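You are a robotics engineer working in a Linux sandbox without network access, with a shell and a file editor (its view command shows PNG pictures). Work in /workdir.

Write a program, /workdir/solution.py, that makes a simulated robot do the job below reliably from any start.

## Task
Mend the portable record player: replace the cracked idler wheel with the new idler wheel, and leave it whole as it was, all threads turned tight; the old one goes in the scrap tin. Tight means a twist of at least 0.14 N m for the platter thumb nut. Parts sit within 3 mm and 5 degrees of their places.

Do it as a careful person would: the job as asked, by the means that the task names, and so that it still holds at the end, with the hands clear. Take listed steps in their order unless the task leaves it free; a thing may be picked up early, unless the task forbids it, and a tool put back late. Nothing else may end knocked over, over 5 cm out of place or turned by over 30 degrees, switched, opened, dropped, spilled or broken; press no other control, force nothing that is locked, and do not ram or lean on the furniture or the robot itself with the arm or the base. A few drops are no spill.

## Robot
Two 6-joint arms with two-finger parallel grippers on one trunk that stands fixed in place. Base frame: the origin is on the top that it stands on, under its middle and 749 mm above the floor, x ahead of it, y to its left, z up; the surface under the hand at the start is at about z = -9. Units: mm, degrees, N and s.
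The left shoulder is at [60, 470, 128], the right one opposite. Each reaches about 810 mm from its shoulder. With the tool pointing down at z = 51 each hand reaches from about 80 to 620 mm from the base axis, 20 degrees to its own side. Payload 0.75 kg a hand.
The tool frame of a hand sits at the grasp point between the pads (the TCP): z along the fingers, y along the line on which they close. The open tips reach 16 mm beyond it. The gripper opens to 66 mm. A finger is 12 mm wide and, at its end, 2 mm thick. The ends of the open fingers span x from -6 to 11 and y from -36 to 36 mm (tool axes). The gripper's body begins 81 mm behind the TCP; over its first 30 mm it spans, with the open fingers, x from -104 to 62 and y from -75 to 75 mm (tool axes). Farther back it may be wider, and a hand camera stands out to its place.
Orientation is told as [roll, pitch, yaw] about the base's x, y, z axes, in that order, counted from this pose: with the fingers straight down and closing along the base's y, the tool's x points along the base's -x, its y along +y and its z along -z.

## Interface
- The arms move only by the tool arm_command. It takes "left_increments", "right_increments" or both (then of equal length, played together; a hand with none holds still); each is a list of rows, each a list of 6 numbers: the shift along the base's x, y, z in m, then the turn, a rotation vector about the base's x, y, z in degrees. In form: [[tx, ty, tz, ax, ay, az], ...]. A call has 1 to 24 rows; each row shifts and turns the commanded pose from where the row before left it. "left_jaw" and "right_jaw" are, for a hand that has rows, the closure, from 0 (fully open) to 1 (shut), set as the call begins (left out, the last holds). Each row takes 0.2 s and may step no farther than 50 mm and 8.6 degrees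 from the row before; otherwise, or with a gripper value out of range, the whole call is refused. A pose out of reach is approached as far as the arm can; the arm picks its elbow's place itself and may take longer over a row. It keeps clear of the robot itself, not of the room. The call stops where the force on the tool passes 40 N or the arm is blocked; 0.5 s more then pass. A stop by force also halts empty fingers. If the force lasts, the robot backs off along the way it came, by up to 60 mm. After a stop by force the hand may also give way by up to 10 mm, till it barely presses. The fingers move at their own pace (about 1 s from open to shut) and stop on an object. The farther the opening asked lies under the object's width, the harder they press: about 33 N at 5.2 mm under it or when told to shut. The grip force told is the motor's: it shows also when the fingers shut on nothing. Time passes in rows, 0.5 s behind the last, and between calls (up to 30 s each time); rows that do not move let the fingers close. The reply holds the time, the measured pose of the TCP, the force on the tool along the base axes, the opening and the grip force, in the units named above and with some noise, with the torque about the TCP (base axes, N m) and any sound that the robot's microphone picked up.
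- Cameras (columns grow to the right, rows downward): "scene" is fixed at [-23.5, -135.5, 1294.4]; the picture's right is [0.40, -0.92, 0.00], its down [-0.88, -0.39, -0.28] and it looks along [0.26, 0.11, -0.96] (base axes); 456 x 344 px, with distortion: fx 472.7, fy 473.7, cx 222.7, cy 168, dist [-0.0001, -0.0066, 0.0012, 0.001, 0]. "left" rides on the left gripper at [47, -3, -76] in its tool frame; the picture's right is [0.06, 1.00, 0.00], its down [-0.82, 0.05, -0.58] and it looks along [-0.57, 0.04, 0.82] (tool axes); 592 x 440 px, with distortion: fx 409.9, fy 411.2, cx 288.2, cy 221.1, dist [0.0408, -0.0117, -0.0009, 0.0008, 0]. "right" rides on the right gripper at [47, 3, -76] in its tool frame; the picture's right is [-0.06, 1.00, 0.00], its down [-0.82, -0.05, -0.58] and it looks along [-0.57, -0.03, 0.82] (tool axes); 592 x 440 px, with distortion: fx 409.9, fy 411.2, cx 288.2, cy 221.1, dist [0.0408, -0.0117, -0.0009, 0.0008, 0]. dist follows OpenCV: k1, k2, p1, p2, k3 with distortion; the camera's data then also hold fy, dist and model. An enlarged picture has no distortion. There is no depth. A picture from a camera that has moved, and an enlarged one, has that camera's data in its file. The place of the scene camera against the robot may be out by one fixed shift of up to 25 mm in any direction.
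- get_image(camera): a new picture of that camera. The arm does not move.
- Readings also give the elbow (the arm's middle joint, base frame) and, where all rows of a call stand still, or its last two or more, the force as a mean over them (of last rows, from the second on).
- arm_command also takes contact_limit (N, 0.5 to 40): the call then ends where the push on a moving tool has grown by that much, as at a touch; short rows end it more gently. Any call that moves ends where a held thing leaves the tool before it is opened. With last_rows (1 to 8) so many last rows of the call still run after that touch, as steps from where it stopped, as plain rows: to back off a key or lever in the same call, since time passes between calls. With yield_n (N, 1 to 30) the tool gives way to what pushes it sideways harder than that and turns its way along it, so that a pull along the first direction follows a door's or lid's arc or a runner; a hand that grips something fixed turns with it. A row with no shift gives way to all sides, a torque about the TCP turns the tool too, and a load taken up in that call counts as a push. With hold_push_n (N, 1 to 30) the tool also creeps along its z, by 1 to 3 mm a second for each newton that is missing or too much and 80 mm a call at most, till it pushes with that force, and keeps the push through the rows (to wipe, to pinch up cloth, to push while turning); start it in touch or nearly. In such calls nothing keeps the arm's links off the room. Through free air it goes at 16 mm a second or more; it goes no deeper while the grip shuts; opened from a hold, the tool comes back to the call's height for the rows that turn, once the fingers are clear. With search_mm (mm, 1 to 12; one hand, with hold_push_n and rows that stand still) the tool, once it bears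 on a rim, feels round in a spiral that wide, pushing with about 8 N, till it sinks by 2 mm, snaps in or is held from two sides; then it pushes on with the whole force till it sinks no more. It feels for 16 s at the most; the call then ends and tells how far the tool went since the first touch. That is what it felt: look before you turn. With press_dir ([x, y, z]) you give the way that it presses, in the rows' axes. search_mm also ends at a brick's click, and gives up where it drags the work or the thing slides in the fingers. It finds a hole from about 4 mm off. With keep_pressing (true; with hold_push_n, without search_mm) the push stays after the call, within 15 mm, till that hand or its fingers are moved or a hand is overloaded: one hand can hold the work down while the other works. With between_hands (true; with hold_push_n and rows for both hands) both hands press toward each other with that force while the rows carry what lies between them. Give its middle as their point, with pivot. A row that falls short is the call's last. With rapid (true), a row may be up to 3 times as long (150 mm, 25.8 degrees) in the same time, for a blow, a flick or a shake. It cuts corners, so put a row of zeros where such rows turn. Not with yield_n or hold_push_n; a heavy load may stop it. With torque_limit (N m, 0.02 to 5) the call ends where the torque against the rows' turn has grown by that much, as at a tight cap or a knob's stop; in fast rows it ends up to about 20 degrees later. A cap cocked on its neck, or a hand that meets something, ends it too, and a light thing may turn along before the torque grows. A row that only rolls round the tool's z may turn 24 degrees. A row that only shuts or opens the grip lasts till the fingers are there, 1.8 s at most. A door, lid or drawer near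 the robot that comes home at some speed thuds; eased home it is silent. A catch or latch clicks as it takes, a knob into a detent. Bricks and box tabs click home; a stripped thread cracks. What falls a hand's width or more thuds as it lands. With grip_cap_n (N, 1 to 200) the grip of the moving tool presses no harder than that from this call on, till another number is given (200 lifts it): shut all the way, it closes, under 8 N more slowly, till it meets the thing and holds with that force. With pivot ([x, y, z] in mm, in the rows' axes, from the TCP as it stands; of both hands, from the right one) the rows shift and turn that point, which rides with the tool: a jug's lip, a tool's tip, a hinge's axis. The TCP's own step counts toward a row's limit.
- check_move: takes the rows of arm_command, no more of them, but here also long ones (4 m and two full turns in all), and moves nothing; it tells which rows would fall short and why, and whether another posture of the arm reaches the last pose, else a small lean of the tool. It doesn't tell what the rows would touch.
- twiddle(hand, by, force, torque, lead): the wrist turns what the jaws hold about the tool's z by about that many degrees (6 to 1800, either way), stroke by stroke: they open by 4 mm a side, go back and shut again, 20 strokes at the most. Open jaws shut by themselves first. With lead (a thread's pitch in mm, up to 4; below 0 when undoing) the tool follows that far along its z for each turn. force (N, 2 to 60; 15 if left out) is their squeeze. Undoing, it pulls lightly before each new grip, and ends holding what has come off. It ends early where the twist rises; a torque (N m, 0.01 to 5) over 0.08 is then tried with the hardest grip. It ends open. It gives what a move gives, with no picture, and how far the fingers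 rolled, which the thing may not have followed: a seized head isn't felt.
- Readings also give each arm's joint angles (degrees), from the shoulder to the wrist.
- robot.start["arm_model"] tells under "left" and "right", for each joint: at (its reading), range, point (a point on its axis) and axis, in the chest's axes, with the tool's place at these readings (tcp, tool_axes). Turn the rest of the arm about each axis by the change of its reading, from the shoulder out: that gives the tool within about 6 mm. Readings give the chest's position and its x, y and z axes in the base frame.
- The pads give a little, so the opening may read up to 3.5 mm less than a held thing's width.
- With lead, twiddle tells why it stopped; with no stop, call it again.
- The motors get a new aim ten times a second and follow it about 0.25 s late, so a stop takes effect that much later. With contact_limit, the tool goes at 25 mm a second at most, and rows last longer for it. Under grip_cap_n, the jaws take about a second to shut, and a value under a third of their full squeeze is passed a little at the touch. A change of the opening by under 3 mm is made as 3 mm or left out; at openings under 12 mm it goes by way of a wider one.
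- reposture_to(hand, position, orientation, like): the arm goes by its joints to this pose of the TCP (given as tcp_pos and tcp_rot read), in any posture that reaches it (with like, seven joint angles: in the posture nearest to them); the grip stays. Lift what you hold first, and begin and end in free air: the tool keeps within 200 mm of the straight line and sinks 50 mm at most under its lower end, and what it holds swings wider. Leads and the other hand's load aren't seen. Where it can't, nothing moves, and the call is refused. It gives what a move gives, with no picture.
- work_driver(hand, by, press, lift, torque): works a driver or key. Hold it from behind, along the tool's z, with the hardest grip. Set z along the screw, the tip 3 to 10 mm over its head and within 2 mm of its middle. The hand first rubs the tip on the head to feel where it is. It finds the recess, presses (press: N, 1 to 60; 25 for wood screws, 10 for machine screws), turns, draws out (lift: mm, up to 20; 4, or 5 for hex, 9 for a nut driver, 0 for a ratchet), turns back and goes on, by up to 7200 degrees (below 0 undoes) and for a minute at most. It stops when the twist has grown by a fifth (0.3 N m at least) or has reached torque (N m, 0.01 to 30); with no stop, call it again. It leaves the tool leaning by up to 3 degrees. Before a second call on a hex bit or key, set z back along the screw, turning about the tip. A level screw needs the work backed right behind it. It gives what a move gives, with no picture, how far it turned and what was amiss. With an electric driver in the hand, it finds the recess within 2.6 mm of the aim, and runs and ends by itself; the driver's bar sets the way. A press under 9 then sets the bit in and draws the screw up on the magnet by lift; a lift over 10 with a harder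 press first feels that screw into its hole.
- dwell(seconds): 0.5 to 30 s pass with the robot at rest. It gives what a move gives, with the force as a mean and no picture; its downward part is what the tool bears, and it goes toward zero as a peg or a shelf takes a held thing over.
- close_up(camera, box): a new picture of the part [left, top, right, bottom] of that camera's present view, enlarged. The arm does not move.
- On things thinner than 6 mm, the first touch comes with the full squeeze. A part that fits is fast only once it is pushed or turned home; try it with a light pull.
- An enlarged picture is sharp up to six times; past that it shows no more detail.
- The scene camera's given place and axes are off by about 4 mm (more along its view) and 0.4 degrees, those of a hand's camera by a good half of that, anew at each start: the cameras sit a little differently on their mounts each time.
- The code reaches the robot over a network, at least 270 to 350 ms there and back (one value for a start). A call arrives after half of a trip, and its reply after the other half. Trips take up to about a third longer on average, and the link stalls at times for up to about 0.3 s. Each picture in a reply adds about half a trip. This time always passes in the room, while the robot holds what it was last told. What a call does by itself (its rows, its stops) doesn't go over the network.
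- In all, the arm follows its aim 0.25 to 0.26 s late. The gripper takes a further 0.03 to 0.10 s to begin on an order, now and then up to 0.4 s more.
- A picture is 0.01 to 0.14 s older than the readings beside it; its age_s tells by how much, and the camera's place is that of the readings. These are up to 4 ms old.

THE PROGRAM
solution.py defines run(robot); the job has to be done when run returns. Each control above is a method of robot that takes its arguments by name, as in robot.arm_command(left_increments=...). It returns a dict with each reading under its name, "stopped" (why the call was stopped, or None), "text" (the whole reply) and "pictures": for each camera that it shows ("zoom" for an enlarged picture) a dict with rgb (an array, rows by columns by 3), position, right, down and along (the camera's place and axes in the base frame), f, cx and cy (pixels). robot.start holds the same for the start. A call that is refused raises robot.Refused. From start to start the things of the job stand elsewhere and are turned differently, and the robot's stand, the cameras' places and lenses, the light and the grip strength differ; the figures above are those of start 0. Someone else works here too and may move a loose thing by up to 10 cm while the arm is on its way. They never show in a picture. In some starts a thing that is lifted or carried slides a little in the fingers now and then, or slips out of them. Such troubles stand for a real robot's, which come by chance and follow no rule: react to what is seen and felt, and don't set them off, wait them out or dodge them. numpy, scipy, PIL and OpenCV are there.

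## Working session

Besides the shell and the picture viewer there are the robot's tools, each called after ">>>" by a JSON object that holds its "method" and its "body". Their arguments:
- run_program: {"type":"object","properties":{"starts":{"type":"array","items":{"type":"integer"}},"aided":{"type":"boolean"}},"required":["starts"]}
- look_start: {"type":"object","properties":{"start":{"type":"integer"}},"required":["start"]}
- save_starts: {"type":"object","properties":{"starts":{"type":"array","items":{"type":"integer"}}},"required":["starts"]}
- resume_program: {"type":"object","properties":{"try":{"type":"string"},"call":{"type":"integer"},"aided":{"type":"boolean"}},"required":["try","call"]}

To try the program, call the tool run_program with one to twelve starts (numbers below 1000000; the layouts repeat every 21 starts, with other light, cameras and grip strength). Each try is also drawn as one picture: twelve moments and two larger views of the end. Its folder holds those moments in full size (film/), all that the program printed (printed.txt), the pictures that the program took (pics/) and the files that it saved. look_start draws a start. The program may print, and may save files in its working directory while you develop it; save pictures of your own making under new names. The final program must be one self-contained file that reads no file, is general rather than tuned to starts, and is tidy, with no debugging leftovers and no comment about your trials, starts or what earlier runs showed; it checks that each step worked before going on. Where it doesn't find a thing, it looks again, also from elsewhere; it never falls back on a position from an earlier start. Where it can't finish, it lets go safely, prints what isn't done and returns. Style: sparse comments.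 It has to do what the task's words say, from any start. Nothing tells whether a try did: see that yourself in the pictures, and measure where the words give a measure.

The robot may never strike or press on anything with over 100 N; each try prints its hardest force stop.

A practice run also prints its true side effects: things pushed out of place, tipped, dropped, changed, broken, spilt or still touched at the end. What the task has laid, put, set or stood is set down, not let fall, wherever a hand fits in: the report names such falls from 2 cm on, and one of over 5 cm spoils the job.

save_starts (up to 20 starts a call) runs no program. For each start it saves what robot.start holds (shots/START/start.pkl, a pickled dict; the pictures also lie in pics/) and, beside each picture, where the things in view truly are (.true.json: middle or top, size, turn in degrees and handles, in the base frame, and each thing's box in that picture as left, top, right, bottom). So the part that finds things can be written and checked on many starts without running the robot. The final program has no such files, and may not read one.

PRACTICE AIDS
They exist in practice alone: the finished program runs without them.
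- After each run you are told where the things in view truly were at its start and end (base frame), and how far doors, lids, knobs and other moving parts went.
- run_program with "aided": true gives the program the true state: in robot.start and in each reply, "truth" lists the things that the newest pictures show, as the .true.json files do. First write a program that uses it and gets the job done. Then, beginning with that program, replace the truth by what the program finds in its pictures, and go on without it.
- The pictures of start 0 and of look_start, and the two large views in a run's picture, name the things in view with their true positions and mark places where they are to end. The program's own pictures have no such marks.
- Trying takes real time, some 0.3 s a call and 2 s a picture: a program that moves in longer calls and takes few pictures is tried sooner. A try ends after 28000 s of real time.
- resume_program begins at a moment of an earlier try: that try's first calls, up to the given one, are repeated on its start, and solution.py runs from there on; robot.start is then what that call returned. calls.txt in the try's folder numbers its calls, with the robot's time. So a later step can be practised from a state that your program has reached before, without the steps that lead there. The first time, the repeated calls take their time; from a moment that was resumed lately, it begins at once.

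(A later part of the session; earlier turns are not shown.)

```bash
cd /workdir && cat src/30_arm.py
```

```text
# ---------------------------------------------------------------- arms

JOINTS = [0, 1, 3, 4, 5, 6]
REACH = 598.0
UPPER_ARM = 306.0


def finger(side, opening, lengths, margin=0.0):
    """Corners of a finger in the tool frame, at the given distances from its tip."""
    return np.array([[x, side * (opening / 2 + y), TIP - length] for length in lengths
                     for x in (-1.4 - 0.166 * length - margin, 8.4 + 0.25 * length + margin)
                     for y in (-margin / 2, 1.2 + 0.29 * length + margin)])


def hand(opening):
    """Points on the fingers, the gripper's body and the camera, in the tool frame."""
    return np.vstack([finger(side, opening, [0, 5, 12, 22, 35, 50, 70, 95]) for side in (-1, 1)]
                     + [grid(np.linspace(-104, 62, 9), np.linspace(-75, 75, 9), [-81]),
                        grid([35, 55, 75], [-25, 0, 25], [-62])])


class Fingertips:
    """The outline of the fingertips as the hand's camera sees it."""

    def __init__(self, opening):
        rows = []
        for side in (-1, 1):
            corners = finger(side, opening, np.arange(22)).reshape(-1, 4, 3)
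            far, near, end = corners[2:, 0], corners[2:, 3], np.linspace(corners[0, 0], corners[0, 2], 10)[1:-1]
            for line, outward in ((far, [0, -side, 0]), (near, [1, 0, 0]), (end, [0, -side, 0])):
                rows.append(edge_rows(line, outward, unit(line[1] - line[0]), GREY, 1))
        self.rows = np.vstack(rows)

    def edges(self, _eye):
        return self.rows


class Arm:
    """One arm. Its joints are soft, so each is commanded ahead by its friction band."""

    def __init__(self, robot, side):
        self.robot, self.side, self.reply = robot, side, robot.start
        model = robot.start["arm_model"][side]
        chest = np.round(robot.start["chest position"])
        self.zero = np.radians(model["at"])[JOINTS]
        self.points = np.array(model["point"])[JOINTS] + chest
        self.axes = unit(np.array(model["axis"])[JOINTS])
        self.tool = pose(model["tcp"] + chest, Rotation.from_matrix(np.transpose(model["tool_axes"])).as_matrix())
        self.shoulder = self.points[1]
        self.wrist = apply(inverse(self.tool), self.points[4])
        self.home = pose(self.shoulder * [1, 0.9, 1] + [315, 0, 70], DOWN)
        self.given_mount = inverse(self.tool) @ View(robot.start["pictures"][side]).T
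        self.mount, self.offset = self.given_mount, np.zeros(6)
        self.q, self.load = self.zero, 0.0
        self.anchor()

    def reading(self, name):
        return self.reply[f"{self.side}_{name}"]

    @property
    def pose(self):
        return self.forward(self.q + self.offset)[0]

    @property
    def tcp(self):
        return self.pose[:3, 3]

    def bearing(self, point):
        return np.degrees(np.arctan2(*(point[:2] - self.shoulder[:2])[::-1]))

    def stretch(self, T):
        return np.linalg.norm(apply(T, self.wrist) - self.shoulder)

    def cramped(self, T):
        """Tells whether the elbow would swing back behind the shoulder, where there is no room."""
        return np.linalg.norm(apply(T, self.wrist) - self.shoulder - UP * UPPER_ARM) < 0.93 * UPPER_ARM

    def within_reach(self, T, pivot, reach=REACH):
        """The pose, leant about the pivot as far as is needed to reach it."""
        R = turn(unit(np.cross(UP, self.shoulder - pivot)) * np.radians(0.5))
        lean = pose(pivot - R @ pivot, R)
        for _ in range(90):
            if self.stretch(T) > reach:
                T = lean @ T
            elif self.cramped(T):
                T = inverse(lean) @ T
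        return T

    def forward(self, q):
        T, axes, points = np.eye(4), [], []
        for axis, point, angle in zip(self.axes, self.points, q - self.zero):
            axes.append(T[:3, :3] @ axis)
            points.append(apply(T, point))
            R = turn(axis * angle)
            T = T @ pose(point - R @ point, R)
        T = T @ self.tool
        return T, np.hstack([np.cross(axes, T[:3, 3] - np.array(points)), np.array(axes) * 300]).T

    def solve(self, goal, q):
        for _ in range(60):
            T, J = self.forward(q)
            error = np.r_[goal[:3, 3] - T[:3, 3], turn_of(goal[:3, :3] @ T[:3, :3].T) * 300]
            if np.abs(error).max() < 0.002:
                break
            step = np.linalg.solve(J.T @ J + 4 * np.eye(6), J.T @ error)
            q = q + step * min(1.0, 0.4 / np.abs(step).max())
        return q

    def joints_for(self, goal, near=None):
        """Joint readings that put the tool at the goal."""
        if self.stretch(goal) > REACH + 4:
            raise Trouble(f"the {self.side} hand cannot reach there")
        if near is None:
            bearing = np.radians(self.bearing(apply(goal, self.wrist)))
            roll = (np.arctan2(-goal[0, 1], goal[1, 1]) - bearing + np.pi) % (2 * np.pi) - np.pi
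            near = np.array([bearing * self.axes[0, 2], 0.4, 1.1, 0, 1.5, roll * self.axes[5, 2]])
        return self.solve(goal, near + self.offset) - self.offset

    def way_to(self, goal, step):
        """Joint readings along the straight line to the goal."""
        start, end = self.pose, self.joints_for(goal)
        count = int(max(np.linalg.norm(goal[:3, 3] - start[:3, 3]) / step, np.abs(end - self.q)[3:].sum() / 0.2))
        for _ in range(8):
            count += 1 + count // 4
            parts = np.linspace(0, 1, count + 1)
            turns = [self.forward(self.q + self.offset + part * (end - self.q))[0][:3, :3] for part in parts]
            if max(np.linalg.norm(turn_of(A @ B.T)) for A, B in zip(turns, turns[1:])) < 0.11:
                break
        way = [self.q]
        for part, R in zip(parts[1:], turns[1:]):
            way.append(self.joints_for(pose(start[:3, 3] + part * (goal - start)[:3, 3], R), way[-1]))
        return way[1:]

    def band(self, q):
        """How far a command must lie below or above each joint before it moves."""
        sag = 0.65 + apart(self.forward(q)[0][:3, 3], self.shoulder) * 0.0037 * (1 + self.load)
        return np.radians([[-0.17, -sag, -0.65, -0.2, -0.3, -0.25], [0.17, -0.25, 0.15, 0.2, 0.3, 0.25]])

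    def note(self, reply):
        self.reply = reply
        R = Rotation.from_euler("xyz", self.reading("tcp_rot"), degrees=True).as_matrix() @ DOWN
        self.q = self.solve(pose(self.reading("tcp_pos"), R), np.radians(self.reading("joint angles"))[JOINTS])

    def anchor(self):
        """Makes the commanded pose known, as it is not at first or after a stop."""
        self.command = self.q + self.band(self.q).mean(0)
        T = self.forward(self.command)[0]
        angles = Rotation.from_matrix(T[:3, :3] @ DOWN).as_euler("xyz", degrees=True)
        try:
            self.note(self.robot.reposture_to(
                hand=self.side, position=T[:3, 3].tolist(), orientation=angles.tolist(),
                like=np.insert(np.degrees(self.command), 2, 0).tolist()))
        except self.robot.Refused:
            self.command = self.q

    def send(self, commands, **options):
        """Plays joint commands as rows."""
        poses = [self.forward(q)[0] for q in [self.command, *commands]]
        rows = [np.r_[(B - A)[:3, 3] / 1000, np.degrees(turn_of(B[:3, :3] @ A[:3, :3].T))].tolist()
                for A, B in zip(poses, poses[1:])]
        for first in range(0, len(rows), 24):
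            options[f"{self.side}_increments"] = rows[first:first + 24]
            try:
                self.note(self.robot.arm_command(**options))
                why = self.reply["stopped"] or "out of reach" in self.reply["text"] and "out of reach"
            except self.robot.Refused as refusal:
                why = refusal
            if why:
                self.anchor()
                raise Stopped(f"the {self.side} hand was stopped: {why}")
        self.command = commands[-1]

    def jaws(self, width, force=200):
        self.send([self.command] * 4, **{f"{self.side}_jaw": 1 - width / OPEN, "grip_cap_n": force})
        return self.reading("opening")

    def move(self, goal, step=35.0, tolerance=15.0):
        commands, last, lead = [], self.q, self.command - self.q
        for q in self.way_to(self.within_reach(goal, goal[:3, 3]), step):
            low, high = self.band(q)
            moving = np.abs(q - last) > np.radians(0.04)
            wanted = np.where(moving, np.where(q > last, high, low), lead)
            if np.abs(wanted - lead).sum() > np.radians(1.8):
                commands.append(last + lead + 0.85 * (wanted - lead))
            last, lead = np.where(moving, q, last), wanted
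            commands.append(last + lead)
        self.send(commands)
        if np.linalg.norm(self.tcp - goal[:3, 3]) > tolerance:
            raise Trouble(f"the {self.side} hand was held back")

    def rise(self, height):
        self.move(shifted(self.pose, UP * height), step=8.0, tolerance=8 + height / 10)

    def creep(self, point):
        """One small step toward a point."""
        shift = (point - self.tcp) * [0.7, 0.7, 1.0]
        J = self.forward(self.q + self.offset)[1]
        change = np.linalg.solve(J.T @ J + 25 * np.eye(6), J.T @ np.r_[shift, 0, 0, 0])
        self.send(np.linspace(self.command, self.command + change, int(np.linalg.norm(shift) / 4) + 2)[1:])

    def settle(self, point, tolerance):
        for _ in range(7):
            over = self.tcp[2] - point[2]
            if apart(self.tcp, point) < tolerance and over < 1.5 or over < -1.5:
                break
            self.creep(np.r_[point[:2], min(point[2], self.tcp[2])])

    def lower(self, point, step=2.0):
        """Goes down to the point or till the tool bears on something; gives the height left."""
        free = np.clip(self.reading("ft_force")[2], 4.5, 8.0)
        for _ in range(40):
            left = self.tcp[2] - point[2]
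            if left < 0.7:
                break
            self.creep(point + UP * max(left - step, -0.3))
            if self.tcp[2] - point[2] > left - step / 2 and self.reading("ft_force")[2] > free + 4:
                break
        return self.tcp[2] - point[2]

    def relax(self):
        self.send([self.q + self.band(self.q).mean(0)])

    @property
    def roll(self):
        """The wrist's commanded roll in degrees, counted anticlockwise from above."""
        return np.degrees(self.command[5]) * np.sign(self.axes[5, 2])

    def rolled(self, angle):
        return np.r_[self.command[:5], np.radians(angle) * np.sign(self.axes[5, 2])]

    def roll_to(self, angle, step=20.0, **options):
        count = int(abs(angle - self.roll) / step) + 1
        self.send(np.linspace(self.command, self.rolled(angle), count + 1)[1:], **options)

    def twist(self, angle):
        """Rolls to the angle and gives the torque that resists a clockwise turn there."""
        self.send([self.rolled(angle)] * 5)
        return self.reading("ft_torque")[2]

    def tug(self):
        """Pulls up with a few newtons. Far out, friction alone can trip the force limit."""
        for _ in range(3):
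            command = self.q + self.band(self.q).mean(0)
            command[1:3] = (self.q + self.band(self.q)[0])[1:3]
            command[1] -= np.radians(0.0022 * apart(self.tcp, self.shoulder))
            with contextlib.suppress(Stopped):
                return self.send([(self.command + command) / 2, command, command])

    def look(self):
        view = View(self.robot.get_image(camera=self.side)["pictures"][self.side])
        self.q = self.solve(view.T @ inverse(self.given_mount), self.q)
        view.T = self.pose @ self.mount
        for side in (-1, 1):
            view.hide(apply(self.pose, finger(side, self.reading("opening"), [-1.0, 62], 1.2)))
        return view


def calibrate(sightings, tips, centre):
    """Fits joint offsets and camera mounts so that all sightings of the level platter agree."""
    arms = list(sightings)

    def mount(arm, p):
        return arm.given_mount @ pose(p[6:9], turn(np.radians(p[9:])))

    def residual(x):
        rows = [x[:3] / 40]
        for arm, p in zip(arms, x[3:].reshape(-1, 12)):
            for q, seen in sightings[arm]:
                T = arm.forward(q + np.radians(p[:6]))[0] @ mount(arm, p) @ seen
                rows += [(T[:3, 3] - centre - x[:3]) / 0.3, np.degrees(T[:2, 2]) / 0.07]
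            if arm in tips:
                rows.append((apply(mount(arm, p), tips[arm]) - [0, 0, TIP]) / 0.3)
            rows.append(p / [1.2, 0.5, 0.5, 2.5, 2.5, 2, 1.5, 1.5, 2.5, 0.2, 0.2, 0.2])
        return np.concatenate(rows)

    x = least_squares(residual, np.zeros(3 + 12 * len(arms)), max_nfev=8).x
    for arm, p in zip(arms, x[3:].reshape(-1, 12)):
        arm.offset, arm.mount = np.radians(p[:6]), mount(arm, p)
    return centre + x[:3]
```

```bash
cd /workdir && cat src/40_scene.py
```

```text
# ---------------------------------------------------------------- the things

# Heights above the board, and places in the player's frame, whose origin is under the spindle.
TIN_FLOOR, TIN_RIM, DECK, SEAT, NUT_SEAT, THREAD_START, SPINDLE_TOP = 4, 22, 65, 68, 99, 105, 108
CASE = np.array([[-105, -123], [175, 107]])
TONEARM = np.array([[112, -105], [160, 108]])
TIN = np.array([[-55, -42.5], [55, 42.5]])
POST = np.array([-29.9, -46.25, SEAT])
CAPSTAN = np.array([-45.0, -26.6, DECK])

PLATTER_SHAPE = Turned([(inner + wider, 16.5, GREY, sign) for inner in (27, 41, 55, 67)
                        for wider, sign in ((0, -1), (9, 1))], solids=[(19, 16, 30)])
NUT_SHAPE = Turned([], [(12.75, 1.0, 13.1, GOLD, -1)])
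WHEEL_SHAPE = Turned([(13.26, 7.8, YELLOW, -1)], [(19.92, 0.5, 7.6, BLUE, 1)])
COLLAR_SHAPE = Turned([], [(8.65, 0.3, 13.7, GOLD, -1)], [(4, 14, 43)])
CAPSTAN_SHAPE = Turned([], [(3.85, 0.3, 11.3, GOLD, -1)])


class Part:
    """A loose part. The fingers close on it from gape to width, with their tips pinch above its foot."""

    def __init__(self, name, shape, radius, height, width, gape, pinch, ahead=3.0, load=0.0):
        self.name, self.shape, self.radius, self.height = name, shape, radius, height
        self.width, self.gape, self.pinch, self.ahead, self.load = width, gape, pinch, ahead, load
        self.T = None

    @property
    def place(self):
        return self.T[:3, 3]

    def outline(self):
        return np.vstack([ring(self.radius * share, count=24) for share in (0.2, 0.4, 0.6, 0.8, 1.0)])

    def grasp(self, T, R):
        """The pose in which a tool with the axes R pinches the part at T."""
        dip = 6 * abs(R[:, 0] @ T[:3, 2])
        return pose(apply(T, UP * (self.pinch + dip)) - R @ [self.ahead, 0, TIP], R)


def within(box, points, margin=0.0):
    return np.all((points[..., :2] > box[0] - margin) & (points[..., :2] < box[1] + margin), -1)


def near(points, place, radius):
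    return np.linalg.norm(points[..., :2] - place[:2], axis=-1) < radius


def mounted_platter(view, *guesses):
    """The pose of the platter on the player as an uncalibrated camera sees it, or None."""
    scans = (scan(view, PLATTER_SHAPE, grid(range(120, 560, 3), range(-500, 500, 3), [SEAT + z]), 2)
             for z in (5, -12, 22))
    for place in itertools.chain(guesses, itertools.chain.from_iterable(scans)):
        T, share = fit(view, PLATTER_SHAPE, pose(place), 6.0, 25.0, 6.0)
        if share > 0.55:
            return T
    return None


class Scene:
    """Where the things were last seen."""

    def __init__(self):
        self.player = self.tin = None
        self.platter = Part("platter", PLATTER_SHAPE, 80, 16.5, 37.0, 53.0, 19.0, load=0.3)
        self.nut = Part("thumb nut", NUT_SHAPE, 13, 14, 24.5, 34.0, 4.0, ahead=0.0)
        self.old = Part("cracked wheel", WHEEL_SHAPE, 20, 8, 38.6, 53.0, 0.5)
        self.new = Part("new wheel", WHEEL_SHAPE, 20, 8, 38.6, 53.0, 0.5)
        self.parts = [self.platter, self.nut, self.old, self.new]

    @property
    def level(self):
        return self.player[2, 3]

    def on_spindle(self, height):
        return apply(self.player, UP * height)

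    def ground(self, points, part=None):
        """The points, brought to the height of the surface that the part would lie on."""
        z = self.level + DECK * within(CASE, apply(inverse(self.player), points))
        if self.tin is not None:
            z = z + TIN_FLOOR * within(TIN, apply(inverse(self.tin), points))
        if part is not self.platter:
            face = apply(self.platter.T, UP * self.platter.height)
            aside, axis = points[..., :2] - face[:2], self.platter.T[:3, 2]
            above = -aside @ axis[:2] / axis[2]
            covered = np.sum(aside ** 2, -1) + above ** 2 < self.platter.radius ** 2
            z = np.where(covered, np.maximum(z, face[2] + above), z)
        return np.concatenate([points[..., :2], np.asarray(z)[..., None]], -1)

    def heights(self, points, part=None):
        """The top of whatever stands at the points, other than the part."""
        P = apply(inverse(self.player), points)
        tops = [(near(P, UP, 9), SPINDLE_TOP), (near(P, CAPSTAN, 5), SEAT + 10), (near(P, POST, 6), SEAT + 10),
                (within(TONEARM, P), 98)]
        if self.tin is not None:
            P = apply(inverse(self.tin), points)
            tops.append((within(TIN, P, 2) & ~within(TIN, P, -5), TIN_RIM))
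        for other in self.parts:
            if other is not part and other.T is not None:
                top = other.place[2] - self.level + max(other.height, other.pinch + 11)
                tops.append((near(points, other.place, other.width / 2 + 1), top))
        z = self.ground(points, part)[..., 2]
        for inside, top in tops:
            z = np.where(inside, np.maximum(z, self.level + top), z)
        return z

    def clearance(self, points, margin, part=None):
        """How high the lowest of the points is over the things within the margin round it."""
        spread = points[:, None] + np.vstack([ring(margin, count=8), ring(margin / 2, count=4), [0, 0, 0]])
        return np.min(spread[..., 2] - self.heights(spread, part))

    def looks_like(self, part, view, T):
        """Tells the brass parts from each other: the nut has no bore, and the cracked tyre is brown."""
        def colour(radius):
            points = apply(T, ring(radius, part.height))
            seen = view.sees(points)
            return np.median(view.read(view.rgb, points[seen] if seen.any() else points), 0)

        if part is self.platter:
            return True
        brass, tyre = colour(9), colour(17)
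        middle = view.read(view.rgb, apply(T, grid(range(-4, 5), range(-4, 5), [part.height])))
        dark, light = np.percentile(middle[:, 0], [5, 95])
        if brass[2] > 0.5 * brass[0]:
            return False
        if part is self.nut:
            return dark > 0.65 * light
        return dark < 0.8 * light and (tyre[0] - tyre[2] / 2 > 46) == (part is self.old)

    def guesses(self, part, view):
        """Where the part may be: where it was, lying flat anywhere, or leaning on something."""
        if part.T is not None:
            yield part.T if tilt(part.T) > 6 else pose(part.place)
        places = self.ground(grid(range(70, 560, 3), range(-600, 600, 3), [0]), part)
        yield from map(pose, scan(view, part.shape, places))
        if part is self.platter:
            grey = view.layers[..., GREY]
            grooves = cv2.blur(grey, (3, 3)) < 0.95 * cv2.blur(grey, (31, 31))
            yield from slanted_poses(view, part.shape, grooves, (36, 41, 50, 55, 64), part.height)[:3]
        else:
            brass = view.layers[..., GOLD] > 0.5 * view.layers[..., GREY] + 5
            yield from slanted_poses(view, part.shape, brass, [13.3], part.height)[:3]

    def spot(self, part, view):
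        """Looks for the part in a picture and notes its pose."""
        for guess in self.guesses(part, view):
            flat = (0.2 if part is self.nut else 8.0, 0.3)
            for height, slant in (flat, (10.0, 20.0))[tilt(guess) > 1:]:
                T, share = fit(view, part.shape, guess, 5.0, height, slant)
                stayed = part.T is not None and apart(T[:3, 3], part.place) < 8
                if share > 0.52 and stayed or share > 0.58 and self.looks_like(part, view, T):
                    part.T = T
                    return True
        return False

    def spot_tin(self, view):
        """Notes the blue tin's pose if it shows, and gives the share of it that does."""
        xs, ys = np.arange(30, 600, 3), np.arange(-600, 600, 3)
        points = grid(xs, ys, [self.level + TIN_RIM / 2]).reshape(len(ys), len(xs), 3)
        evidence = np.float32(view.blue(points) * view.sees(points))
        patch = grid(range(-90, 91, 3), range(-90, 91, 3), [0]).reshape(61, 61, 3)
        best = 0.0, None
        for yaw in np.radians(np.arange(0, 180, 4)):
            R = turn(UP * yaw)
            depth = np.min(TIN[1] - np.abs(patch @ R)[..., :2], -1)
            kernel = np.float32(np.clip(depth / 8, -1, 1) * (depth > -16))
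            score = cv2.filter2D(np.maximum(evidence, 0), -1, kernel, borderType=cv2.BORDER_CONSTANT)
            score += cv2.filter2D(np.minimum(evidence, 0), -1, np.maximum(kernel, 0), borderType=cv2.BORDER_CONSTANT)
            share = score.max() / np.maximum(kernel, 0).sum()
            if share > best[0]:
                best = share, pose(points.reshape(-1, 3)[np.argmax(score)] - UP * TIN_RIM / 2, R)
        if best[0] > 0.25:
            self.tin = best[1]
        return best[0]

    def tin_is_there(self, view):
        return view.blue_share(apply(self.tin, grid(range(-45, 46, 3), range(-33, 34, 3), [TIN_FLOOR]))) > 0.85

    def lies_in_tin(self, part, view):
        low = part.place[2] < self.level + TIN_RIM - part.height
        return low and view.blue_share(apply(part.T, ring(part.radius + 6, part.height / 2))) > 0.7

    def spot_case(self, views, centre):
        """Finds the player's heading by the red rim round its deck."""
        corners = np.array([[CASE[i, 0], CASE[j, 1], DECK] for i, j in ((0, 0), (1, 0), (1, 1), (0, 1), (0, 0))])
        rim = np.vstack([np.linspace(a, b, 30) for a, b in zip(corners, corners[1:])])
        inward = np.repeat(np.cross(UP, unit(np.diff(corners, axis=0))), 30, 0)
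        strips = rim + np.array([-3, -1.5, 0, 1.5, 3, 4.5, 9, 12])[:, None, None] * inward
        poses = [pose(centre - UP * SEAT, turn(UP * yaw)) for yaw in np.radians(np.arange(0, 360, 0.5))]
        points = np.array([apply(T, strips) for T in poses])
        score = 0.0
        for view in views:
            red, green, _ = np.moveaxis(view.read(view.rgb, points), -1, 0)
            redness = np.clip((red - green) / (red + 10) - 0.25, 0, 0.2) * view.sees(points)
            score = score + (redness[:, :6].max(1) - redness[:, 6:].max(1)).sum(1)
        self.player = poses[np.argmax(gaussian_filter1d(score, 2, mode="wrap"))]

    def spot_works(self, view):
        """Places the open player exactly, by the spindle's collar and the capstan."""
        collar, share = fit(view, COLLAR_SHAPE, pose(self.on_spindle(DECK)), 25.0, 0.5)
        moved = shifted(self.player, (collar[:3, 3] - self.player[:3, 3]) * [1, 1, 0])
        capstan, other = fit(view, CAPSTAN_SHAPE, pose(apply(moved, CAPSTAN)), 8.0, 0.3)
        if min(share, other) < 0.55:
            return False
        x, y, _ = (capstan - collar)[:3, 3]
        self.player = pose(moved[:3, 3], turn(UP * (np.arctan2(y, x) - np.arctan2(CAPSTAN[1], CAPSTAN[0]))))
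        return True
```

```bash
cd /workdir && cat src/50_hands.py
```

```text
# ---------------------------------------------------------------- looking

class Looker:
    """Moves the hand cameras about to find the things."""

    def __init__(self, robot):
        self.robot = robot
        self.arms = [Arm(robot, side) for side in ("left", "right")]
        self.scene = Scene()
        self.held = self.hold = None

    def nearest(self, point):
        return min(self.arms, key=lambda arm: apart(arm.shoulder, point))

    def use(self, arm):
        """Sends the other arm home."""
        for other in self.arms:
            if other is not arm and np.linalg.norm(other.tcp - other.home[:3, 3]) > 30:
                self.arm = other
                self.travel(other.home)
        if self.arm is not arm:
            self.arm = arm
            arm.anchor()

    def room(self, T):
        """How high the hand and what it holds would be over the things at this pose."""
        if self.scene.player is None:
            return np.inf
        points = apply(T, hand(self.arm.reading("opening")))
        if self.held:
            points = np.vstack([points, apply(T @ self.hold, self.held.outline())])
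        return min(self.scene.clearance(points, 12.0, self.held), points[:, 2].min() - self.scene.level - 12)

    def travel(self, goal):
        """Goes to the goal, over whatever stands in the way."""
        arm = self.arm
        goal = arm.within_reach(goal, goal[:3, 3])
        cruise = -np.inf
        for q in arm.way_to(goal, 15.0):
            T = arm.forward(q + arm.offset)[0]
            room = self.room(T)
            if room < 9:
                cruise = max(cruise, T[2, 3] + 13 - room)
        for T in (arm.pose, goal):
            if T[2, 3] < cruise - 2:
                arm.move(shifted(T, UP * (cruise - T[2, 3])))
        arm.move(goal)

    def look(self):
        view = self.arm.look()
        if self.held:
            radius = self.held.radius + 3
            view.hide(apply(self.arm.pose @ self.hold, np.vstack([ring(radius), ring(radius, self.held.height)])))
        return view

    def look_at(self, point, distance, swing=0.0, lean=0.0, sight=24.0):
        """Takes a picture with the point that far beyond the TCP, sight degrees off the tool's axis."""
        arm = self.arm
        if not self.held and arm.reading("opening") < OPEN - 3:
            arm.jaws(OPEN)
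        R = aim(arm.bearing(point) + swing, lean)
        eye = arm.mount[:3, 3]
        target = np.array([eye[0] - (distance - eye[2]) * np.tan(np.radians(sight)), 0, distance])
        goal = arm.within_reach(pose(point - R @ target, R), point, REACH - 20)
        self.travel(shifted(goal, UP * max(0, 15 - self.room(goal))))
        return self.look()

    def overviews(self, around):
        """Pictures from high up, first of the given place and then of the whole table."""
        places = sorted(grid([230, 400], range(-400, 401, 160), [0]), key=lambda place: apart(place, around))
        for place, swing in [(around, 0), (around, 60), *zip(places, itertools.cycle((-20, 20)))]:
            self.use(self.nearest(place))
            yield self.look_at(self.scene.ground(np.array(place, float)), 190, swing, sight=30.0)

    def locate(self, part, arm=None):
        """Finds the part and gives the picture that confirms it from close by."""
        def confirmation():
            self.use(arm if arm and apart(arm.shoulder, part.place) < 660 else self.nearest(part.place))
            view = self.look_at(part.place, 55 + part.radius)
            return self.scene.spot(part, view) and view

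        view = part.T is not None and confirmation()
        overviews = self.overviews(self.beside_player() if part.T is None else part.place)
        while not view:
            overview = next(overviews, None)
            if overview is None:
                raise Trouble(f"the {part.name} was not found")
            view = self.scene.spot(part, overview) and confirmation()
        return view

    def beside_player(self):
        return apply(self.scene.player, [CASE[1, 0] + 140, 0, 0])

    def locate_tin(self):
        scene = self.scene
        for view in self.overviews(self.beside_player() if scene.tin is None else scene.tin[:3, 3]):
            share = scene.spot_tin(view)
            if 0.25 < share < 0.85:
                self.use(self.nearest(scene.tin[:3, 3]))
                share = scene.spot_tin(self.look_at(scene.tin[:3, 3], 170))
            if share > 0.45:
                return
        raise Trouble("the scrap tin was not found")

    def locate_works(self, arm):
        """Places the open player as this arm sees it, and gives the picture."""
        self.use(arm)
        for distance, swing in ((70, 0), (90, 40), (90, -40), (160, 0)):
            middle = apply(self.scene.player, CAPSTAN * [0.5, 0.5, 1] + UP * 10)
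            view = self.look_at(middle, distance, swing, sight=27.0)
            if self.scene.spot_works(view):
                return view
        raise Trouble("the spindle was not found")

    def find_platter(self):
        """Finds the platter roughly, before the arms are calibrated."""
        def views():
            for arm in self.arms:
                yield arm.look()
            for x, y in ((350, 50), (350, -150), (350, 250), (250, 0), (450, 0), (350, -350)):
                self.use(self.nearest([x, y]))
                yield self.look_at(np.array([x, y, SEAT]), 170)

        for view in views():
            T = mounted_platter(view)
            if T is not None:
                return T[:3, 3]
        raise Trouble("the record player was not found")

    def survey(self):
        """Calibrates both arms on the platter and places the player."""
        centre = self.find_platter()
        sightings, tips, views = {}, {}, []
        for arm in sorted(self.arms, key=lambda arm: -apart(arm.shoulder, centre)):
            self.use(arm)
            sightings[arm], taken = [], []
            far = apart(arm.shoulder, centre) > 600
            for distance, swing, lean in ((165, 0, 0), (110, 70, 8), (120, 0, 22), (110, -70, 8), (75, 0, 0)):
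                view = self.look_at(centre + UP * 16, distance if taken else 165, swing / (1 + far), lean, 28.0)
                T = mounted_platter(view, centre)
                if T is not None:
                    sightings[arm].append((arm.q, inverse(view.T) @ T))
                    taken.append(view)
                    views.append((arm, arm.q, view))
                    centre = calibrate(sightings, tips, centre)
            if len(taken) < 4:
                raise Trouble("the platter was lost from sight")
            view = copy.deepcopy(view)
            view.layers, view.T = np.max([each.layers for each in taken], 0), arm.mount
            view.free[:] = 1
            T, share = fit(view, Fingertips(arm.reading("opening")), pose(), 3.0, 4.0)
            if share > 0.6:
                tips[arm] = apply(inverse(arm.mount) @ T, [0, 0, TIP])
        centre = calibrate(sightings, tips, centre)
        for arm, q, view in views:
            view.T = arm.forward(q + arm.offset)[0] @ arm.mount
        self.scene.platter.T = pose(centre)
        self.scene.spot_case([view for _, _, view in views], centre)
        self.scene.nut.T = pose(self.scene.on_spindle(NUT_SEAT))


# ---------------------------------------------------------------- handling

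class Handler(Looker):
    """Takes and sets down parts with whichever arm suits."""

    def __init__(self, robot):
        super().__init__(robot)
        self.lean = 0.0
        self.bench = None

    def stance(self, arm, part, T, lean):
        """The cost and the tool axes of the best way to hold the part at T with this lean."""
        best = np.inf, aim(arm.bearing(T[:3, 3]), lean)
        for swing in range(-90, 91, 15):
            R = tipping(T[:3, 2]) @ aim(arm.bearing(T[:3, 3]) + swing, lean)
            grasp = part.grasp(T, R)
            stretch = arm.stretch(shifted(grasp, UP * (part.pinch + 30)))
            cost = 0.05 * abs(swing) + 0.4 * max(0, stretch - REACH + 35) + 200 * abs(R[2, 1])
            if stretch < REACH - 2 and cost < best[0]:
                points = apply(grasp, hand(part.gape))
                for margin, penalty in ((2, 300), (5, 30), (9, 8), (13, 3)):
                    cost += penalty * (self.scene.clearance(points, margin, part) < -4)
                best = min(best, (cost, R), key=lambda option: option[0])
        return best

    def plan(self, part, place):
        """The cost, the arm and the lean of the best way to carry the part to the place."""
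        return min(((lean + self.stance(arm, part, part.T, lean)[0] + self.stance(arm, part, pose(place), lean)[0], arm, lean)
                    for arm in self.arms for lean in range(0, 36, 5)), key=lambda option: option[0])

    def deck_spot(self, part, arms):
        """A free place on the deck, clear of the platter, that the arms reach well."""
        scene = self.scene
        low, high = CASE + np.array([[1], [-1]]) * (part.radius + 18)
        spots = apply(scene.player, grid(np.arange(low[0], high[0], 5), np.arange(low[1], high[1], 5), [DECK]))
        spots = spots[~near(spots, scene.on_spindle(0), scene.platter.radius + part.radius + 10)]
        for spot in sorted(spots, key=lambda spot: max(apart(arm.shoulder, spot) for arm in arms)):
            if scene.clearance(spot + part.outline(), 16.0, part) > -1:
                return spot
        raise Trouble(f"there is no room for the {part.name}")

    def find_bench(self):
        """Picks a bare place for the platter beside the player."""
        scene, platter = self.scene, self.scene.platter
        edge = CASE[0, 0] - platter.radius - 18
        spots = apply(scene.player, grid(edge - np.arange(0, 60, 10), np.arange(-120, 121, 10), [0]))
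        self.use(self.nearest(spots.mean(0)))
        views = [self.look_at(spots.mean(0), 210, swing, sight=30.0) for swing in (-30, 30)]
        points = spots[:, None] + platter.outline() * 1.2
        seen = sum(view.sees(points) * 1 for view in views)
        bare = sum(view.sees(points) * view.beige(points) * 1 for view in views)
        taken = np.where(seen, 1 - bare / np.maximum(seen, 1), 0.2).mean(1)
        if taken.min() > 0.35:
            raise Trouble("there is no room for the platter")
        self.bench = spots[np.argmin(taken + np.linalg.norm(spots - platter.place, axis=1) / 400)]

    def reach_for(self, part, R):
        """Puts the open fingers round the part."""
        arm = self.arm
        hover = shifted(part.grasp(part.T, R), UP * 30)
        self.travel(hover)
        arm.jaws(part.gape)
        before = part.place
        if not self.scene.spot(part, self.look()) or apart(before, part.place) > 12:
            raise Trouble(f"the {part.name} is no longer where it was")
        point = part.grasp(part.T, R)[:3, 3]
        arm.settle(point + UP * 20, 1.5)
        if arm.lower(point + UP * 3, 4.5) > 3.5:
            raise Trouble(f"the fingers met something above the {part.name}")
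        if arm.lower(point) > 0.7:
            arm.relax()
        else:
            arm.settle(point, 0.5 if part is self.scene.nut else 1.0)

    def grip(self, part, force=200):
        if all(abs(self.arm.jaws(0, force) - part.width) > 2.8 for _ in range(2)):
            raise Trouble(f"the fingers missed the {part.name}")

    def see_hold(self, height, slant):
        """Measures how the held part sits in the fingers."""
        arm, part = self.arm, self.held
        T, share = fit(arm.look(), part.shape, arm.pose @ self.hold, 5.0, height, slant)
        if share < 0.5:
            raise Trouble(f"the {part.name} does not sit well in the fingers")
        self.hold = inverse(arm.pose) @ T

    def pick(self, part, arm, lean):
        self.use(arm)
        self.reach_for(part, self.stance(arm, part, part.T, lean)[1])
        self.grip(part)
        self.held, self.hold, self.lean = part, inverse(arm.pose) @ part.T, lean
        self.see_hold(0.2, 0.5)
        arm.load = part.load
        arm.rise(16 + 1.6 * part.pinch)

    def carrying(self, place, R):
        """The tool's pose, near the axes R, that holds the part level at the place."""
        R = tipping(R @ self.hold[:3, 2]).T @ R
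        return pose(place - R @ self.hold[:3, 3], R)

    def hover(self, place, R=None):
        """Brings the held part level over the place and checks how it is held."""
        if R is None:
            R = self.stance(self.arm, self.held, pose(self.scene.ground(place, self.held)), self.lean)[1]
        self.travel(self.carrying(place + UP * 15, R))
        self.see_hold(3.0, 4.0)
        self.arm.move(self.carrying(place + UP * 8, R), step=8.0)

    def sink(self, place, entry=0.0, slack=3.0):
        """Lowers the held part from entry above the place till it bears; gives its height over the place."""
        arm = self.arm
        point = place - arm.pose[:3, :3] @ self.hold[:3, 3]
        if arm.tcp[2] < point[2] + entry + 3:
            arm.rise(point[2] + entry + 7 - arm.tcp[2])
        if entry:
            arm.settle(point + UP * (entry + 3), 0.4)
        left = arm.lower(point - UP * (slack + 0.7)) - slack - 0.7
        arm.relax()
        if left < -slack:
            raise Trouble(f"nothing bore the {self.held.name}")
        return left

    def release(self):
        arm, part = self.arm, self.held
        part.T, self.held, arm.load = arm.pose @ self.hold, None, 0.0
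        arm.jaws(part.gape)
        arm.rise(30)

    def set_down(self, place):
        self.hover(place)
        if self.sink(place, slack=13.0) > 6:
            raise Trouble(f"something lies under the {self.held.name}")
        self.release()

    def set_aside(self):
        self.set_down(self.bench if self.held is self.scene.platter else self.deck_spot(self.held, [self.arm]))

    def slip_on(self, place, entry, step):
        """Slips the held part over a pin, feeling round for it if need be."""
        self.hover(place + UP * max(entry, self.scene.heights(place, self.held) - place[2]))
        for offset in search_pattern(step):
            if self.sink(place + offset, entry, 4.0) < 3:
                return self.release()
            self.arm.rise(7)
            self.see_hold(3.0, 4.0)
        raise Trouble(f"the {self.held.name} did not go on")

    def prepare(self, part, place):
        """Finds the part and gives an arm and a lean that carry it to the place.

        Where no arm reaches both well, one first sets it on the deck for the other.
        """
        self.locate(part, self.plan(part, place)[1])
        cost, arm, lean = self.plan(part, place)
        if cost > 45 and part is not self.scene.platter and self.nearest(part.place) is not self.nearest(place):
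            spot = self.deck_spot(part, self.arms)
            if apart(spot, part.place) > 20:
                self.pick(part, *self.plan(part, spot)[1:])
                self.set_down(spot)
                cost, arm, lean = self.plan(part, place)
        if cost == np.inf:
            raise Trouble(f"the {part.name} is out of reach")
        return arm, lean

    def recover(self):
        """Gets the hand free and empty after a step has failed."""
        arm, part = self.arm, self.held
        arm.relax()
        if part and arm.jaws(0) > part.width / 2:
            height = arm.tcp[2]
            for _ in range(2):
                with contextlib.suppress(Trouble):
                    arm.rise(12)
                if arm.tcp[2] > height + 5:
                    return self.set_aside()
            arm.relax()
            return self.release()
        if part:
            part.T = pose(self.scene.ground(arm.tcp, part))
        self.held, arm.load = None, 0.0
        if arm.reading("grip_force") > 3:
            arm.jaws(min(arm.reading("opening") + 12, OPEN))
        arm.rise(30)


def search_pattern(step):
    return np.vstack([np.zeros(3), ring(step, count=6)[[0, 2, 4, 1, 3, 5]]])
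```

```bash
cd /workdir && cat src/60_job.py src/90_run.py; cat dev/f4.py dev/h.py dev/mk.sh dev/x7.py dev/ed.py
```

```text
# ---------------------------------------------------------------- the job

STROKE = 150.0
TIGHT = 0.14


class Repair(Handler):
    """The steps of the job. Each starts from what it sees, so it can be tried again."""

    def find_spares(self):
        self.locate(self.scene.new)
        self.locate_tin()

    def loosen_grip(self):
        """Opens the fingers just off the nut, so that they cannot sink past the platter's hub."""
        self.arm.relax()
        self.arm.jaws(self.scene.nut.gape)

    def regrip_nut(self, angle, force=200):
        """Takes the nut on the spindle anew, with the wrist rolled to the angle."""
        arm, nut = self.arm, self.scene.nut
        if abs(arm.reading("opening") - nut.gape) > 3:
            self.loosen_grip()
        arm.roll_to(angle)
        point = np.r_[nut.place[:2], self.scene.level + NUT_SEAT + 5.5 + TIP]
        for _ in range(3):
            if apart(arm.tcp, point) > 1.6 or abs(arm.tcp[2] - point[2]) > 2.5:
                arm.move(pose(point + UP * 10, tipping(-arm.pose[:3, 2]).T @ arm.pose[:3, :3]), step=8.0)
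                arm.lower(point + UP * 0.5, 3.0)
        self.grip(nut, force)

    def turn_nut(self, angle):
        """Turns the gripped nut till the wrist is at the angle, and tells whether it then lifts off."""
        arm, height = self.arm, self.arm.tcp[2]
        arm.roll_to(angle, 15.0)
        for gain in (2.5, 4.5, 7.0):
            if arm.tcp[2] < height + 7:
                arm.tug()
            if arm.tcp[2] < height + gain:
                return False
        return True

    def unscrew(self):
        nut = self.scene.nut
        self.use(self.nearest(nut.place))
        arm = self.arm
        self.reach_for(nut, aim(arm.bearing(nut.place)))
        for _ in range(16):
            self.regrip_nut(-STROKE)
            reach = arm.tcp[2] - self.scene.level - THREAD_START
            if self.turn_nut(STROKE):
                self.held, self.hold, self.lean = nut, pose(UP * reach, DOWN), 0.0
                return arm.rise(12)
        raise Trouble("the thumb nut did not come off")

    def take_nut_off(self):
        scene, nut = self.scene, self.scene.nut
        self.locate(nut)
        if apart(nut.place, scene.on_spindle(0)) < 6:
            self.unscrew()
            self.set_aside()
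        self.clear_nut_away()

    def clear_nut_away(self):
        scene, nut = self.scene, self.scene.nut
        self.locate(nut)
        if apart(nut.place, scene.on_spindle(0)) < scene.platter.radius + nut.radius + 4:
            spot = self.deck_spot(nut, [self.nearest(nut.place)])
            self.pick(nut, *self.plan(nut, spot)[1:])
            self.set_down(spot)

    def take_platter_off(self):
        scene, platter = self.scene, self.scene.platter
        arm, lean = self.prepare(platter, self.bench)
        if platter.place[2] > scene.level + 10:
            self.pick(platter, arm, lean)
            self.set_down(self.bench)

    def find_old_wheel(self):
        scene = self.scene
        self.locate_works(self.nearest(scene.on_spindle(0)))
        scene.old.T = pose(apply(scene.player, POST))

    def lay_in_tin(self):
        scene = self.scene
        self.hover(scene.tin[:3, 3] + UP * TIN_RIM)
        if not scene.tin_is_there(self.look()) or self.sink(scene.tin[:3, 3] + UP * TIN_FLOOR, slack=13.0) > 8:
            raise Trouble("the scrap tin is no longer where it was")
        self.release()

    def scrap_old_wheel(self):
        scene, old = self.scene, self.scene.old
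        self.locate_tin()
        if apart(old.place, scene.tin[:3, 3]) < 100 and scene.lies_in_tin(old, self.locate(old)):
            return
        self.pick(old, *self.prepare(old, scene.tin[:3, 3] + UP * TIN_FLOOR))
        self.lay_in_tin()
        if not scene.lies_in_tin(old, self.locate(old)):
            raise Trouble("the cracked wheel is not in the tin")

    def new_wheel_is_on(self):
        new = self.scene.new
        return np.linalg.norm(new.place - apply(self.scene.player, POST)) < 2.2 and tilt(new.T) < 4

    def fit_new_wheel(self):
        scene, new = self.scene, self.scene.new
        arm, lean = self.prepare(new, apply(scene.player, POST))
        self.locate_works(arm)
        if not self.new_wheel_is_on():
            self.pick(new, arm, lean)
            away = unit((POST - CAPSTAN) * [1, 1, 0])
            self.slip_on(apply(scene.player, POST + 0.4 * away), 10.0, 1.1)
            self.locate(new, arm)
            self.locate_works(arm)
        if not self.new_wheel_is_on():
            raise Trouble("the new wheel does not sit on its post")

    def platter_is_on(self):
        platter = self.scene.platter
        return np.linalg.norm(platter.place - self.scene.on_spindle(SEAT)) < 2.5 and tilt(platter.T) < 3

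    def put_platter_back(self):
        scene, platter = self.scene, self.scene.platter
        self.clear_nut_away()
        arm, lean = self.prepare(platter, scene.on_spindle(SEAT))
        if not self.platter_is_on():
            if apart(platter.place, scene.on_spindle(0)) > 150:
                self.locate_works(arm)
            self.pick(platter, arm, lean)
            self.slip_on(scene.on_spindle(SEAT), 29.0, 2.0)
            self.locate(platter, arm)
        if not self.platter_is_on():
            raise Trouble("the platter does not sit on its spindle")

    def start_nut(self):
        """Sets the held nut on the spindle and turns it till the thread holds it."""
        arm, scene, nut = self.arm, self.scene, self.scene.nut
        place = scene.on_spindle(THREAD_START)
        for offset in search_pattern(1.3):
            self.hover(scene.on_spindle(SPINDLE_TOP), aim(arm.bearing(place) + STROKE - 10))
            if self.sink(place + offset, SPINDLE_TOP - THREAD_START, 4.0) < 2.5:
                nut.T, self.held = pose(place), None
                if not self.turn_nut(-STROKE):
                    return
                self.held = nut
            arm.rise(12)
        raise Trouble("the thumb nut did not take the thread")

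    def run_nut_down(self):
        """Turns the nut with a light grip till it resists."""
        for _ in range(14):
            self.regrip_nut(STROKE, 13)
            try:
                self.arm.roll_to(-STROKE, 13.0, torque_limit=0.08)
            except Stopped:
                return
        raise Trouble("the thumb nut turns without end")

    def tighten_nut(self):
        """Twists the nut well past tight, less the wrist's friction, and tells whether it held."""
        arm = self.arm
        self.loosen_grip()
        arm.roll_to(40)
        friction = np.mean([arm.twist(angle) for angle in (38, 36, 34, 32)])
        self.regrip_nut(30)
        angle, twists = arm.roll, [0.0]
        while angle > -30:
            angle -= 1.0 if twists[-1] > TIGHT / 2 else 2.0
            twists.append(arm.twist(angle) - friction)
            if twists[-1] > 1.7 * TIGHT or min(twists[-12:]) > 1.15 * TIGHT:
                return True
        return False

    def put_nut_back(self):
        scene, nut = self.scene, self.scene.nut
        spindle = scene.on_spindle(NUT_SEAT)
        arm = self.nearest(spindle)
        self.locate(nut, arm)
        if self.stance(arm, nut, nut.T, 0)[0] > 200:
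            spot = self.deck_spot(nut, self.arms)
            self.pick(nut, *self.plan(nut, spot)[1:])
            self.set_down(spot)
        self.locate(scene.platter, arm)
        if apart(scene.platter.place, spindle) > 1.5:
            scene.player[:2, 3] = scene.platter.place[:2]
        if apart(nut.place, spindle) > 6:
            self.pick(nut, arm, 0)
            self.start_nut()
        else:
            self.reach_for(nut, aim(arm.bearing(spindle)))
        for _ in range(10):
            self.run_nut_down()
            if self.tighten_nut():
                break
        else:
            raise Trouble("the thumb nut did not get tight")
        self.loosen_grip()
        arm.rise(30)
        view = self.look_at(spindle, 60, sight=40.0)
        nut.T = pose(scene.on_spindle(NUT_SEAT))
        if not (scene.spot(scene.platter, view) and scene.spot(nut, view)) or apart(nut.place, scene.platter.place) > 2:
            raise Trouble("the thumb nut is not down on the platter")

    def attempt(self, step, tries=6):
        for failures in range(tries + 1):
            try:
                if failures:
                    self.recover()
                if failures < tries:
                    step()
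                    return True
            except Trouble as trouble:
                print(f"Trouble: {trouble}.")
        return False

    def withdraw(self):
        for arm in self.arms:
            self.use(arm)

    def steps(self):
        return [(self.survey, "find the record player"),
                (self.find_bench, "find room for the platter"),
                (self.find_spares, "find the new wheel and the scrap tin"),
                (self.take_nut_off, "take the thumb nut off"),
                (self.take_platter_off, "lift the platter off"),
                (self.find_old_wheel, "find the cracked wheel"),
                (self.scrap_old_wheel, "put the cracked wheel in the scrap tin"),
                (self.fit_new_wheel, "fit the new wheel"),
                (self.put_platter_back, "put the platter back"),
                (self.put_nut_back, "screw the thumb nut on tight")]


def run(robot):
    repair = Repair(robot)
    steps = repair.steps()
    while steps and repair.attempt(steps[0][0]):
        steps.pop(0)
    repair.attempt(repair.withdraw)
    if steps:
        print("Not done: " + "; ".join(words for _, words in steps) + ".")
    else:
        print("The idler wheel is replaced and the thumb nut is tight.")
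exec(open('/workdir/dev/h.py').read())
import time
w=job('023_start124/k8'); sc=Scene(); sc.player=w.scene.player; sc.tin=w.scene.tin; ims=[]
for v in views('023_start124'):
    if v.n<284 or v.n>340: continue
    sc.platter.T=pose([360,32,65]); t=time.time()
    ok=sc.spot(sc.platter,v); P=np.array([356,109,62.])
    print(v.n,v.side,ok,sc.platter.place,sc.platter.T[:3,2],'%.1f'%tilt(sc.platter.T),'vis',v.sees(P+ring(40)).mean().round(2),'%.1fs'%(time.time()-t))
    if v.sees(P+ring(40)).any(): ims.append(draw(v,[(PLATTER_SHAPE,sc.platter.T)] if ok else [],1))
mont(ims[:12],cols=4,w=380)
import pickle,glob,os,sys
sys.path.insert(0,'/workdir/dev')
from mont import mont
for f in sorted(glob.glob('/workdir/src/[0-8]*.py')): exec(compile(open(f).read(),f,'exec'))
np.set_printoptions(precision=2,suppress=True,linewidth=200)
def load(d):
    f=open(glob.glob('/workdir/runs/'+d)[0]+'/log.pkl','rb'); o=[]
    while 1:
        try: o.append(pickle.load(f))
        except Exception: return o
def draw(v,items,k=2):
    im=cv2.resize(np.clip(v.rgb*(0.6+0.4*v.free[...,None])+[0,0,40]*(1-v.free[...,None]),0,255).astype(np.uint8)[:,:,::-1],None,fx=k,fy=k,interpolation=cv2.INTER_CUBIC)
    for sh,T in items:
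        P=sh if isinstance(sh,np.ndarray) else sh.edges(apply(inverse(T),v.T[:3,3]))[:,:3]
        for p in v.pixels(apply(T,P)): cv2.circle(im,tuple(np.clip(((p+.5)*k-.5)*16,-1e6,1e6).astype(int)),20,(0,255,0),-1,cv2.LINE_AA,4)
    return im
def views(d):
    f=open(sorted(glob.glob('/workdir/runs/'+d))[-1]+'/views.pkl','rb'); o=[]
    while 1:
        try: x=pickle.load(f)
        except Exception: return o
        v=View(dict(rgb=x['rgb'],f=1,cx=0,cy=0,right=[1,0,0],down=[0,1,0],along=[0,0,1],position=[0,0,0]))
        v.raw=x.pop('rgb'); v.__dict__.update(x); v.free=v.free.astype(np.float32); o.append(v)
def crop(v,items,p,half,k=4):
    im=draw(v,items,k); u=(v.pixels(np.array(p,float))*k).astype(int); h=int(half*v.scale(np.array(p,float))*k)
    return cv2.getRectSubPix(im,(int(2.69*h),2*h),(float(u[0]),float(u[1])))
def job(path):
    import types
    class U(pickle.Unpickler):
        def persistent_load(s,o): return None
        def find_class(s,m,n): return globals()[n] if n in globals() and not m.startswith(('numpy','scipy')) else super().find_class(m,n)
    return U(open('/workdir/runs/'+path+'.pkl','rb')).load()
def qs(d):
    f=open('/workdir/runs/'+d+'/q.pkl','rb'); o=[]
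    while 1:
        try: o.append(pickle.load(f))
        except Exception: return o
cd /workdir; cat src/[0-8]*.py dev/tools.py dev/$1.py > solution.py; python3 -m py_compile solution.py; rm -rf __pycache__
def _trace(cls,names):
    for n in names:
        def mk(n,f):
            def g(s,*a,**k):
                A=[getattr(x,'name',None) or getattr(x,'side',None) or (np.round(x,1) if np.ndim(x)<2 else 'R') for x in a]
                dbg('>',n,*A)
                if n=='recover': s.arm.look()
                try: r=f(s,*a,**k)
                except Trouble as e: dbg('< TROUBLE',n,e); raise
                if n in('sink','turn_nut','tighten_nut','prepare'): dbg('<',n,r if n!='prepare' else (r[0].side,r[1]))
                if n=='locate': t=s.robot.truth.get(NAMES[a[0].name],{}); dbg('  located',a[0].name,(a[0].place-UP*s.scene.level).round(1),'tilt %.1f'%tilt(a[0].T),'true',t.get('centre'),t.get('tilt'))
                if n=='see_hold': dbg('< hold',s.held.name,s.hold[:3,3].round(1),np.degrees(s.hold[:2,2]).round(1),'lean',s.lean,'true tilt',s.robot.truth.get(NAMES[s.held.name],{}).get('tilt'))
                return r
            return g
        setattr(cls,n,mk(n,getattr(cls,n)))
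NAMES={'platter':'turntable platter','thumb nut':'platter thumb nut','cracked wheel':'cracked idler wheel','new wheel':'new idler wheel'}
_trace(Repair,'locate locate_tin locate_works pick see_hold sink release set_down prepare recover start_nut tighten_nut unscrew turn_nut'.split())
RESUME=None
def run(robot):
    robot=Log(robot); first=0
    if RESUME: w=back(robot,RESUME); first=int(RESUME.split('/k')[1])
    else: w=Repair(robot)
    try:
        for i,(step,words) in list(enumerate(w.steps()))[first:]:
            keep('k%d'%i,w); dbg('=====',words)
            if not w.attempt(step,3): print('FAILED',words); break
        else: print('DONE')
        w.attempt(w.withdraw)
    except Exception: dbg(traceback.format_exc()); raise
def sub(p,*pairs):
    p='/workdir/'+p; s=open(p).read()
    for a,b in pairs:
        assert s.count(a)==1,(p,a,s.count(a)); s=s.replace(a,b)
    open(p,'w').write(s)
def between(p,a,b,new):
    p='/workdir/'+p; s=open(p).read(); i=s.index(a); j=s.index(b,i); open(p,'w').write(s[:i]+new+s[j:])
G,V,A,S,H,J='src/10_geom.py src/20_vision.py src/30_arm.py src/40_scene.py src/50_hands.py src/60_job.py'.split()
```

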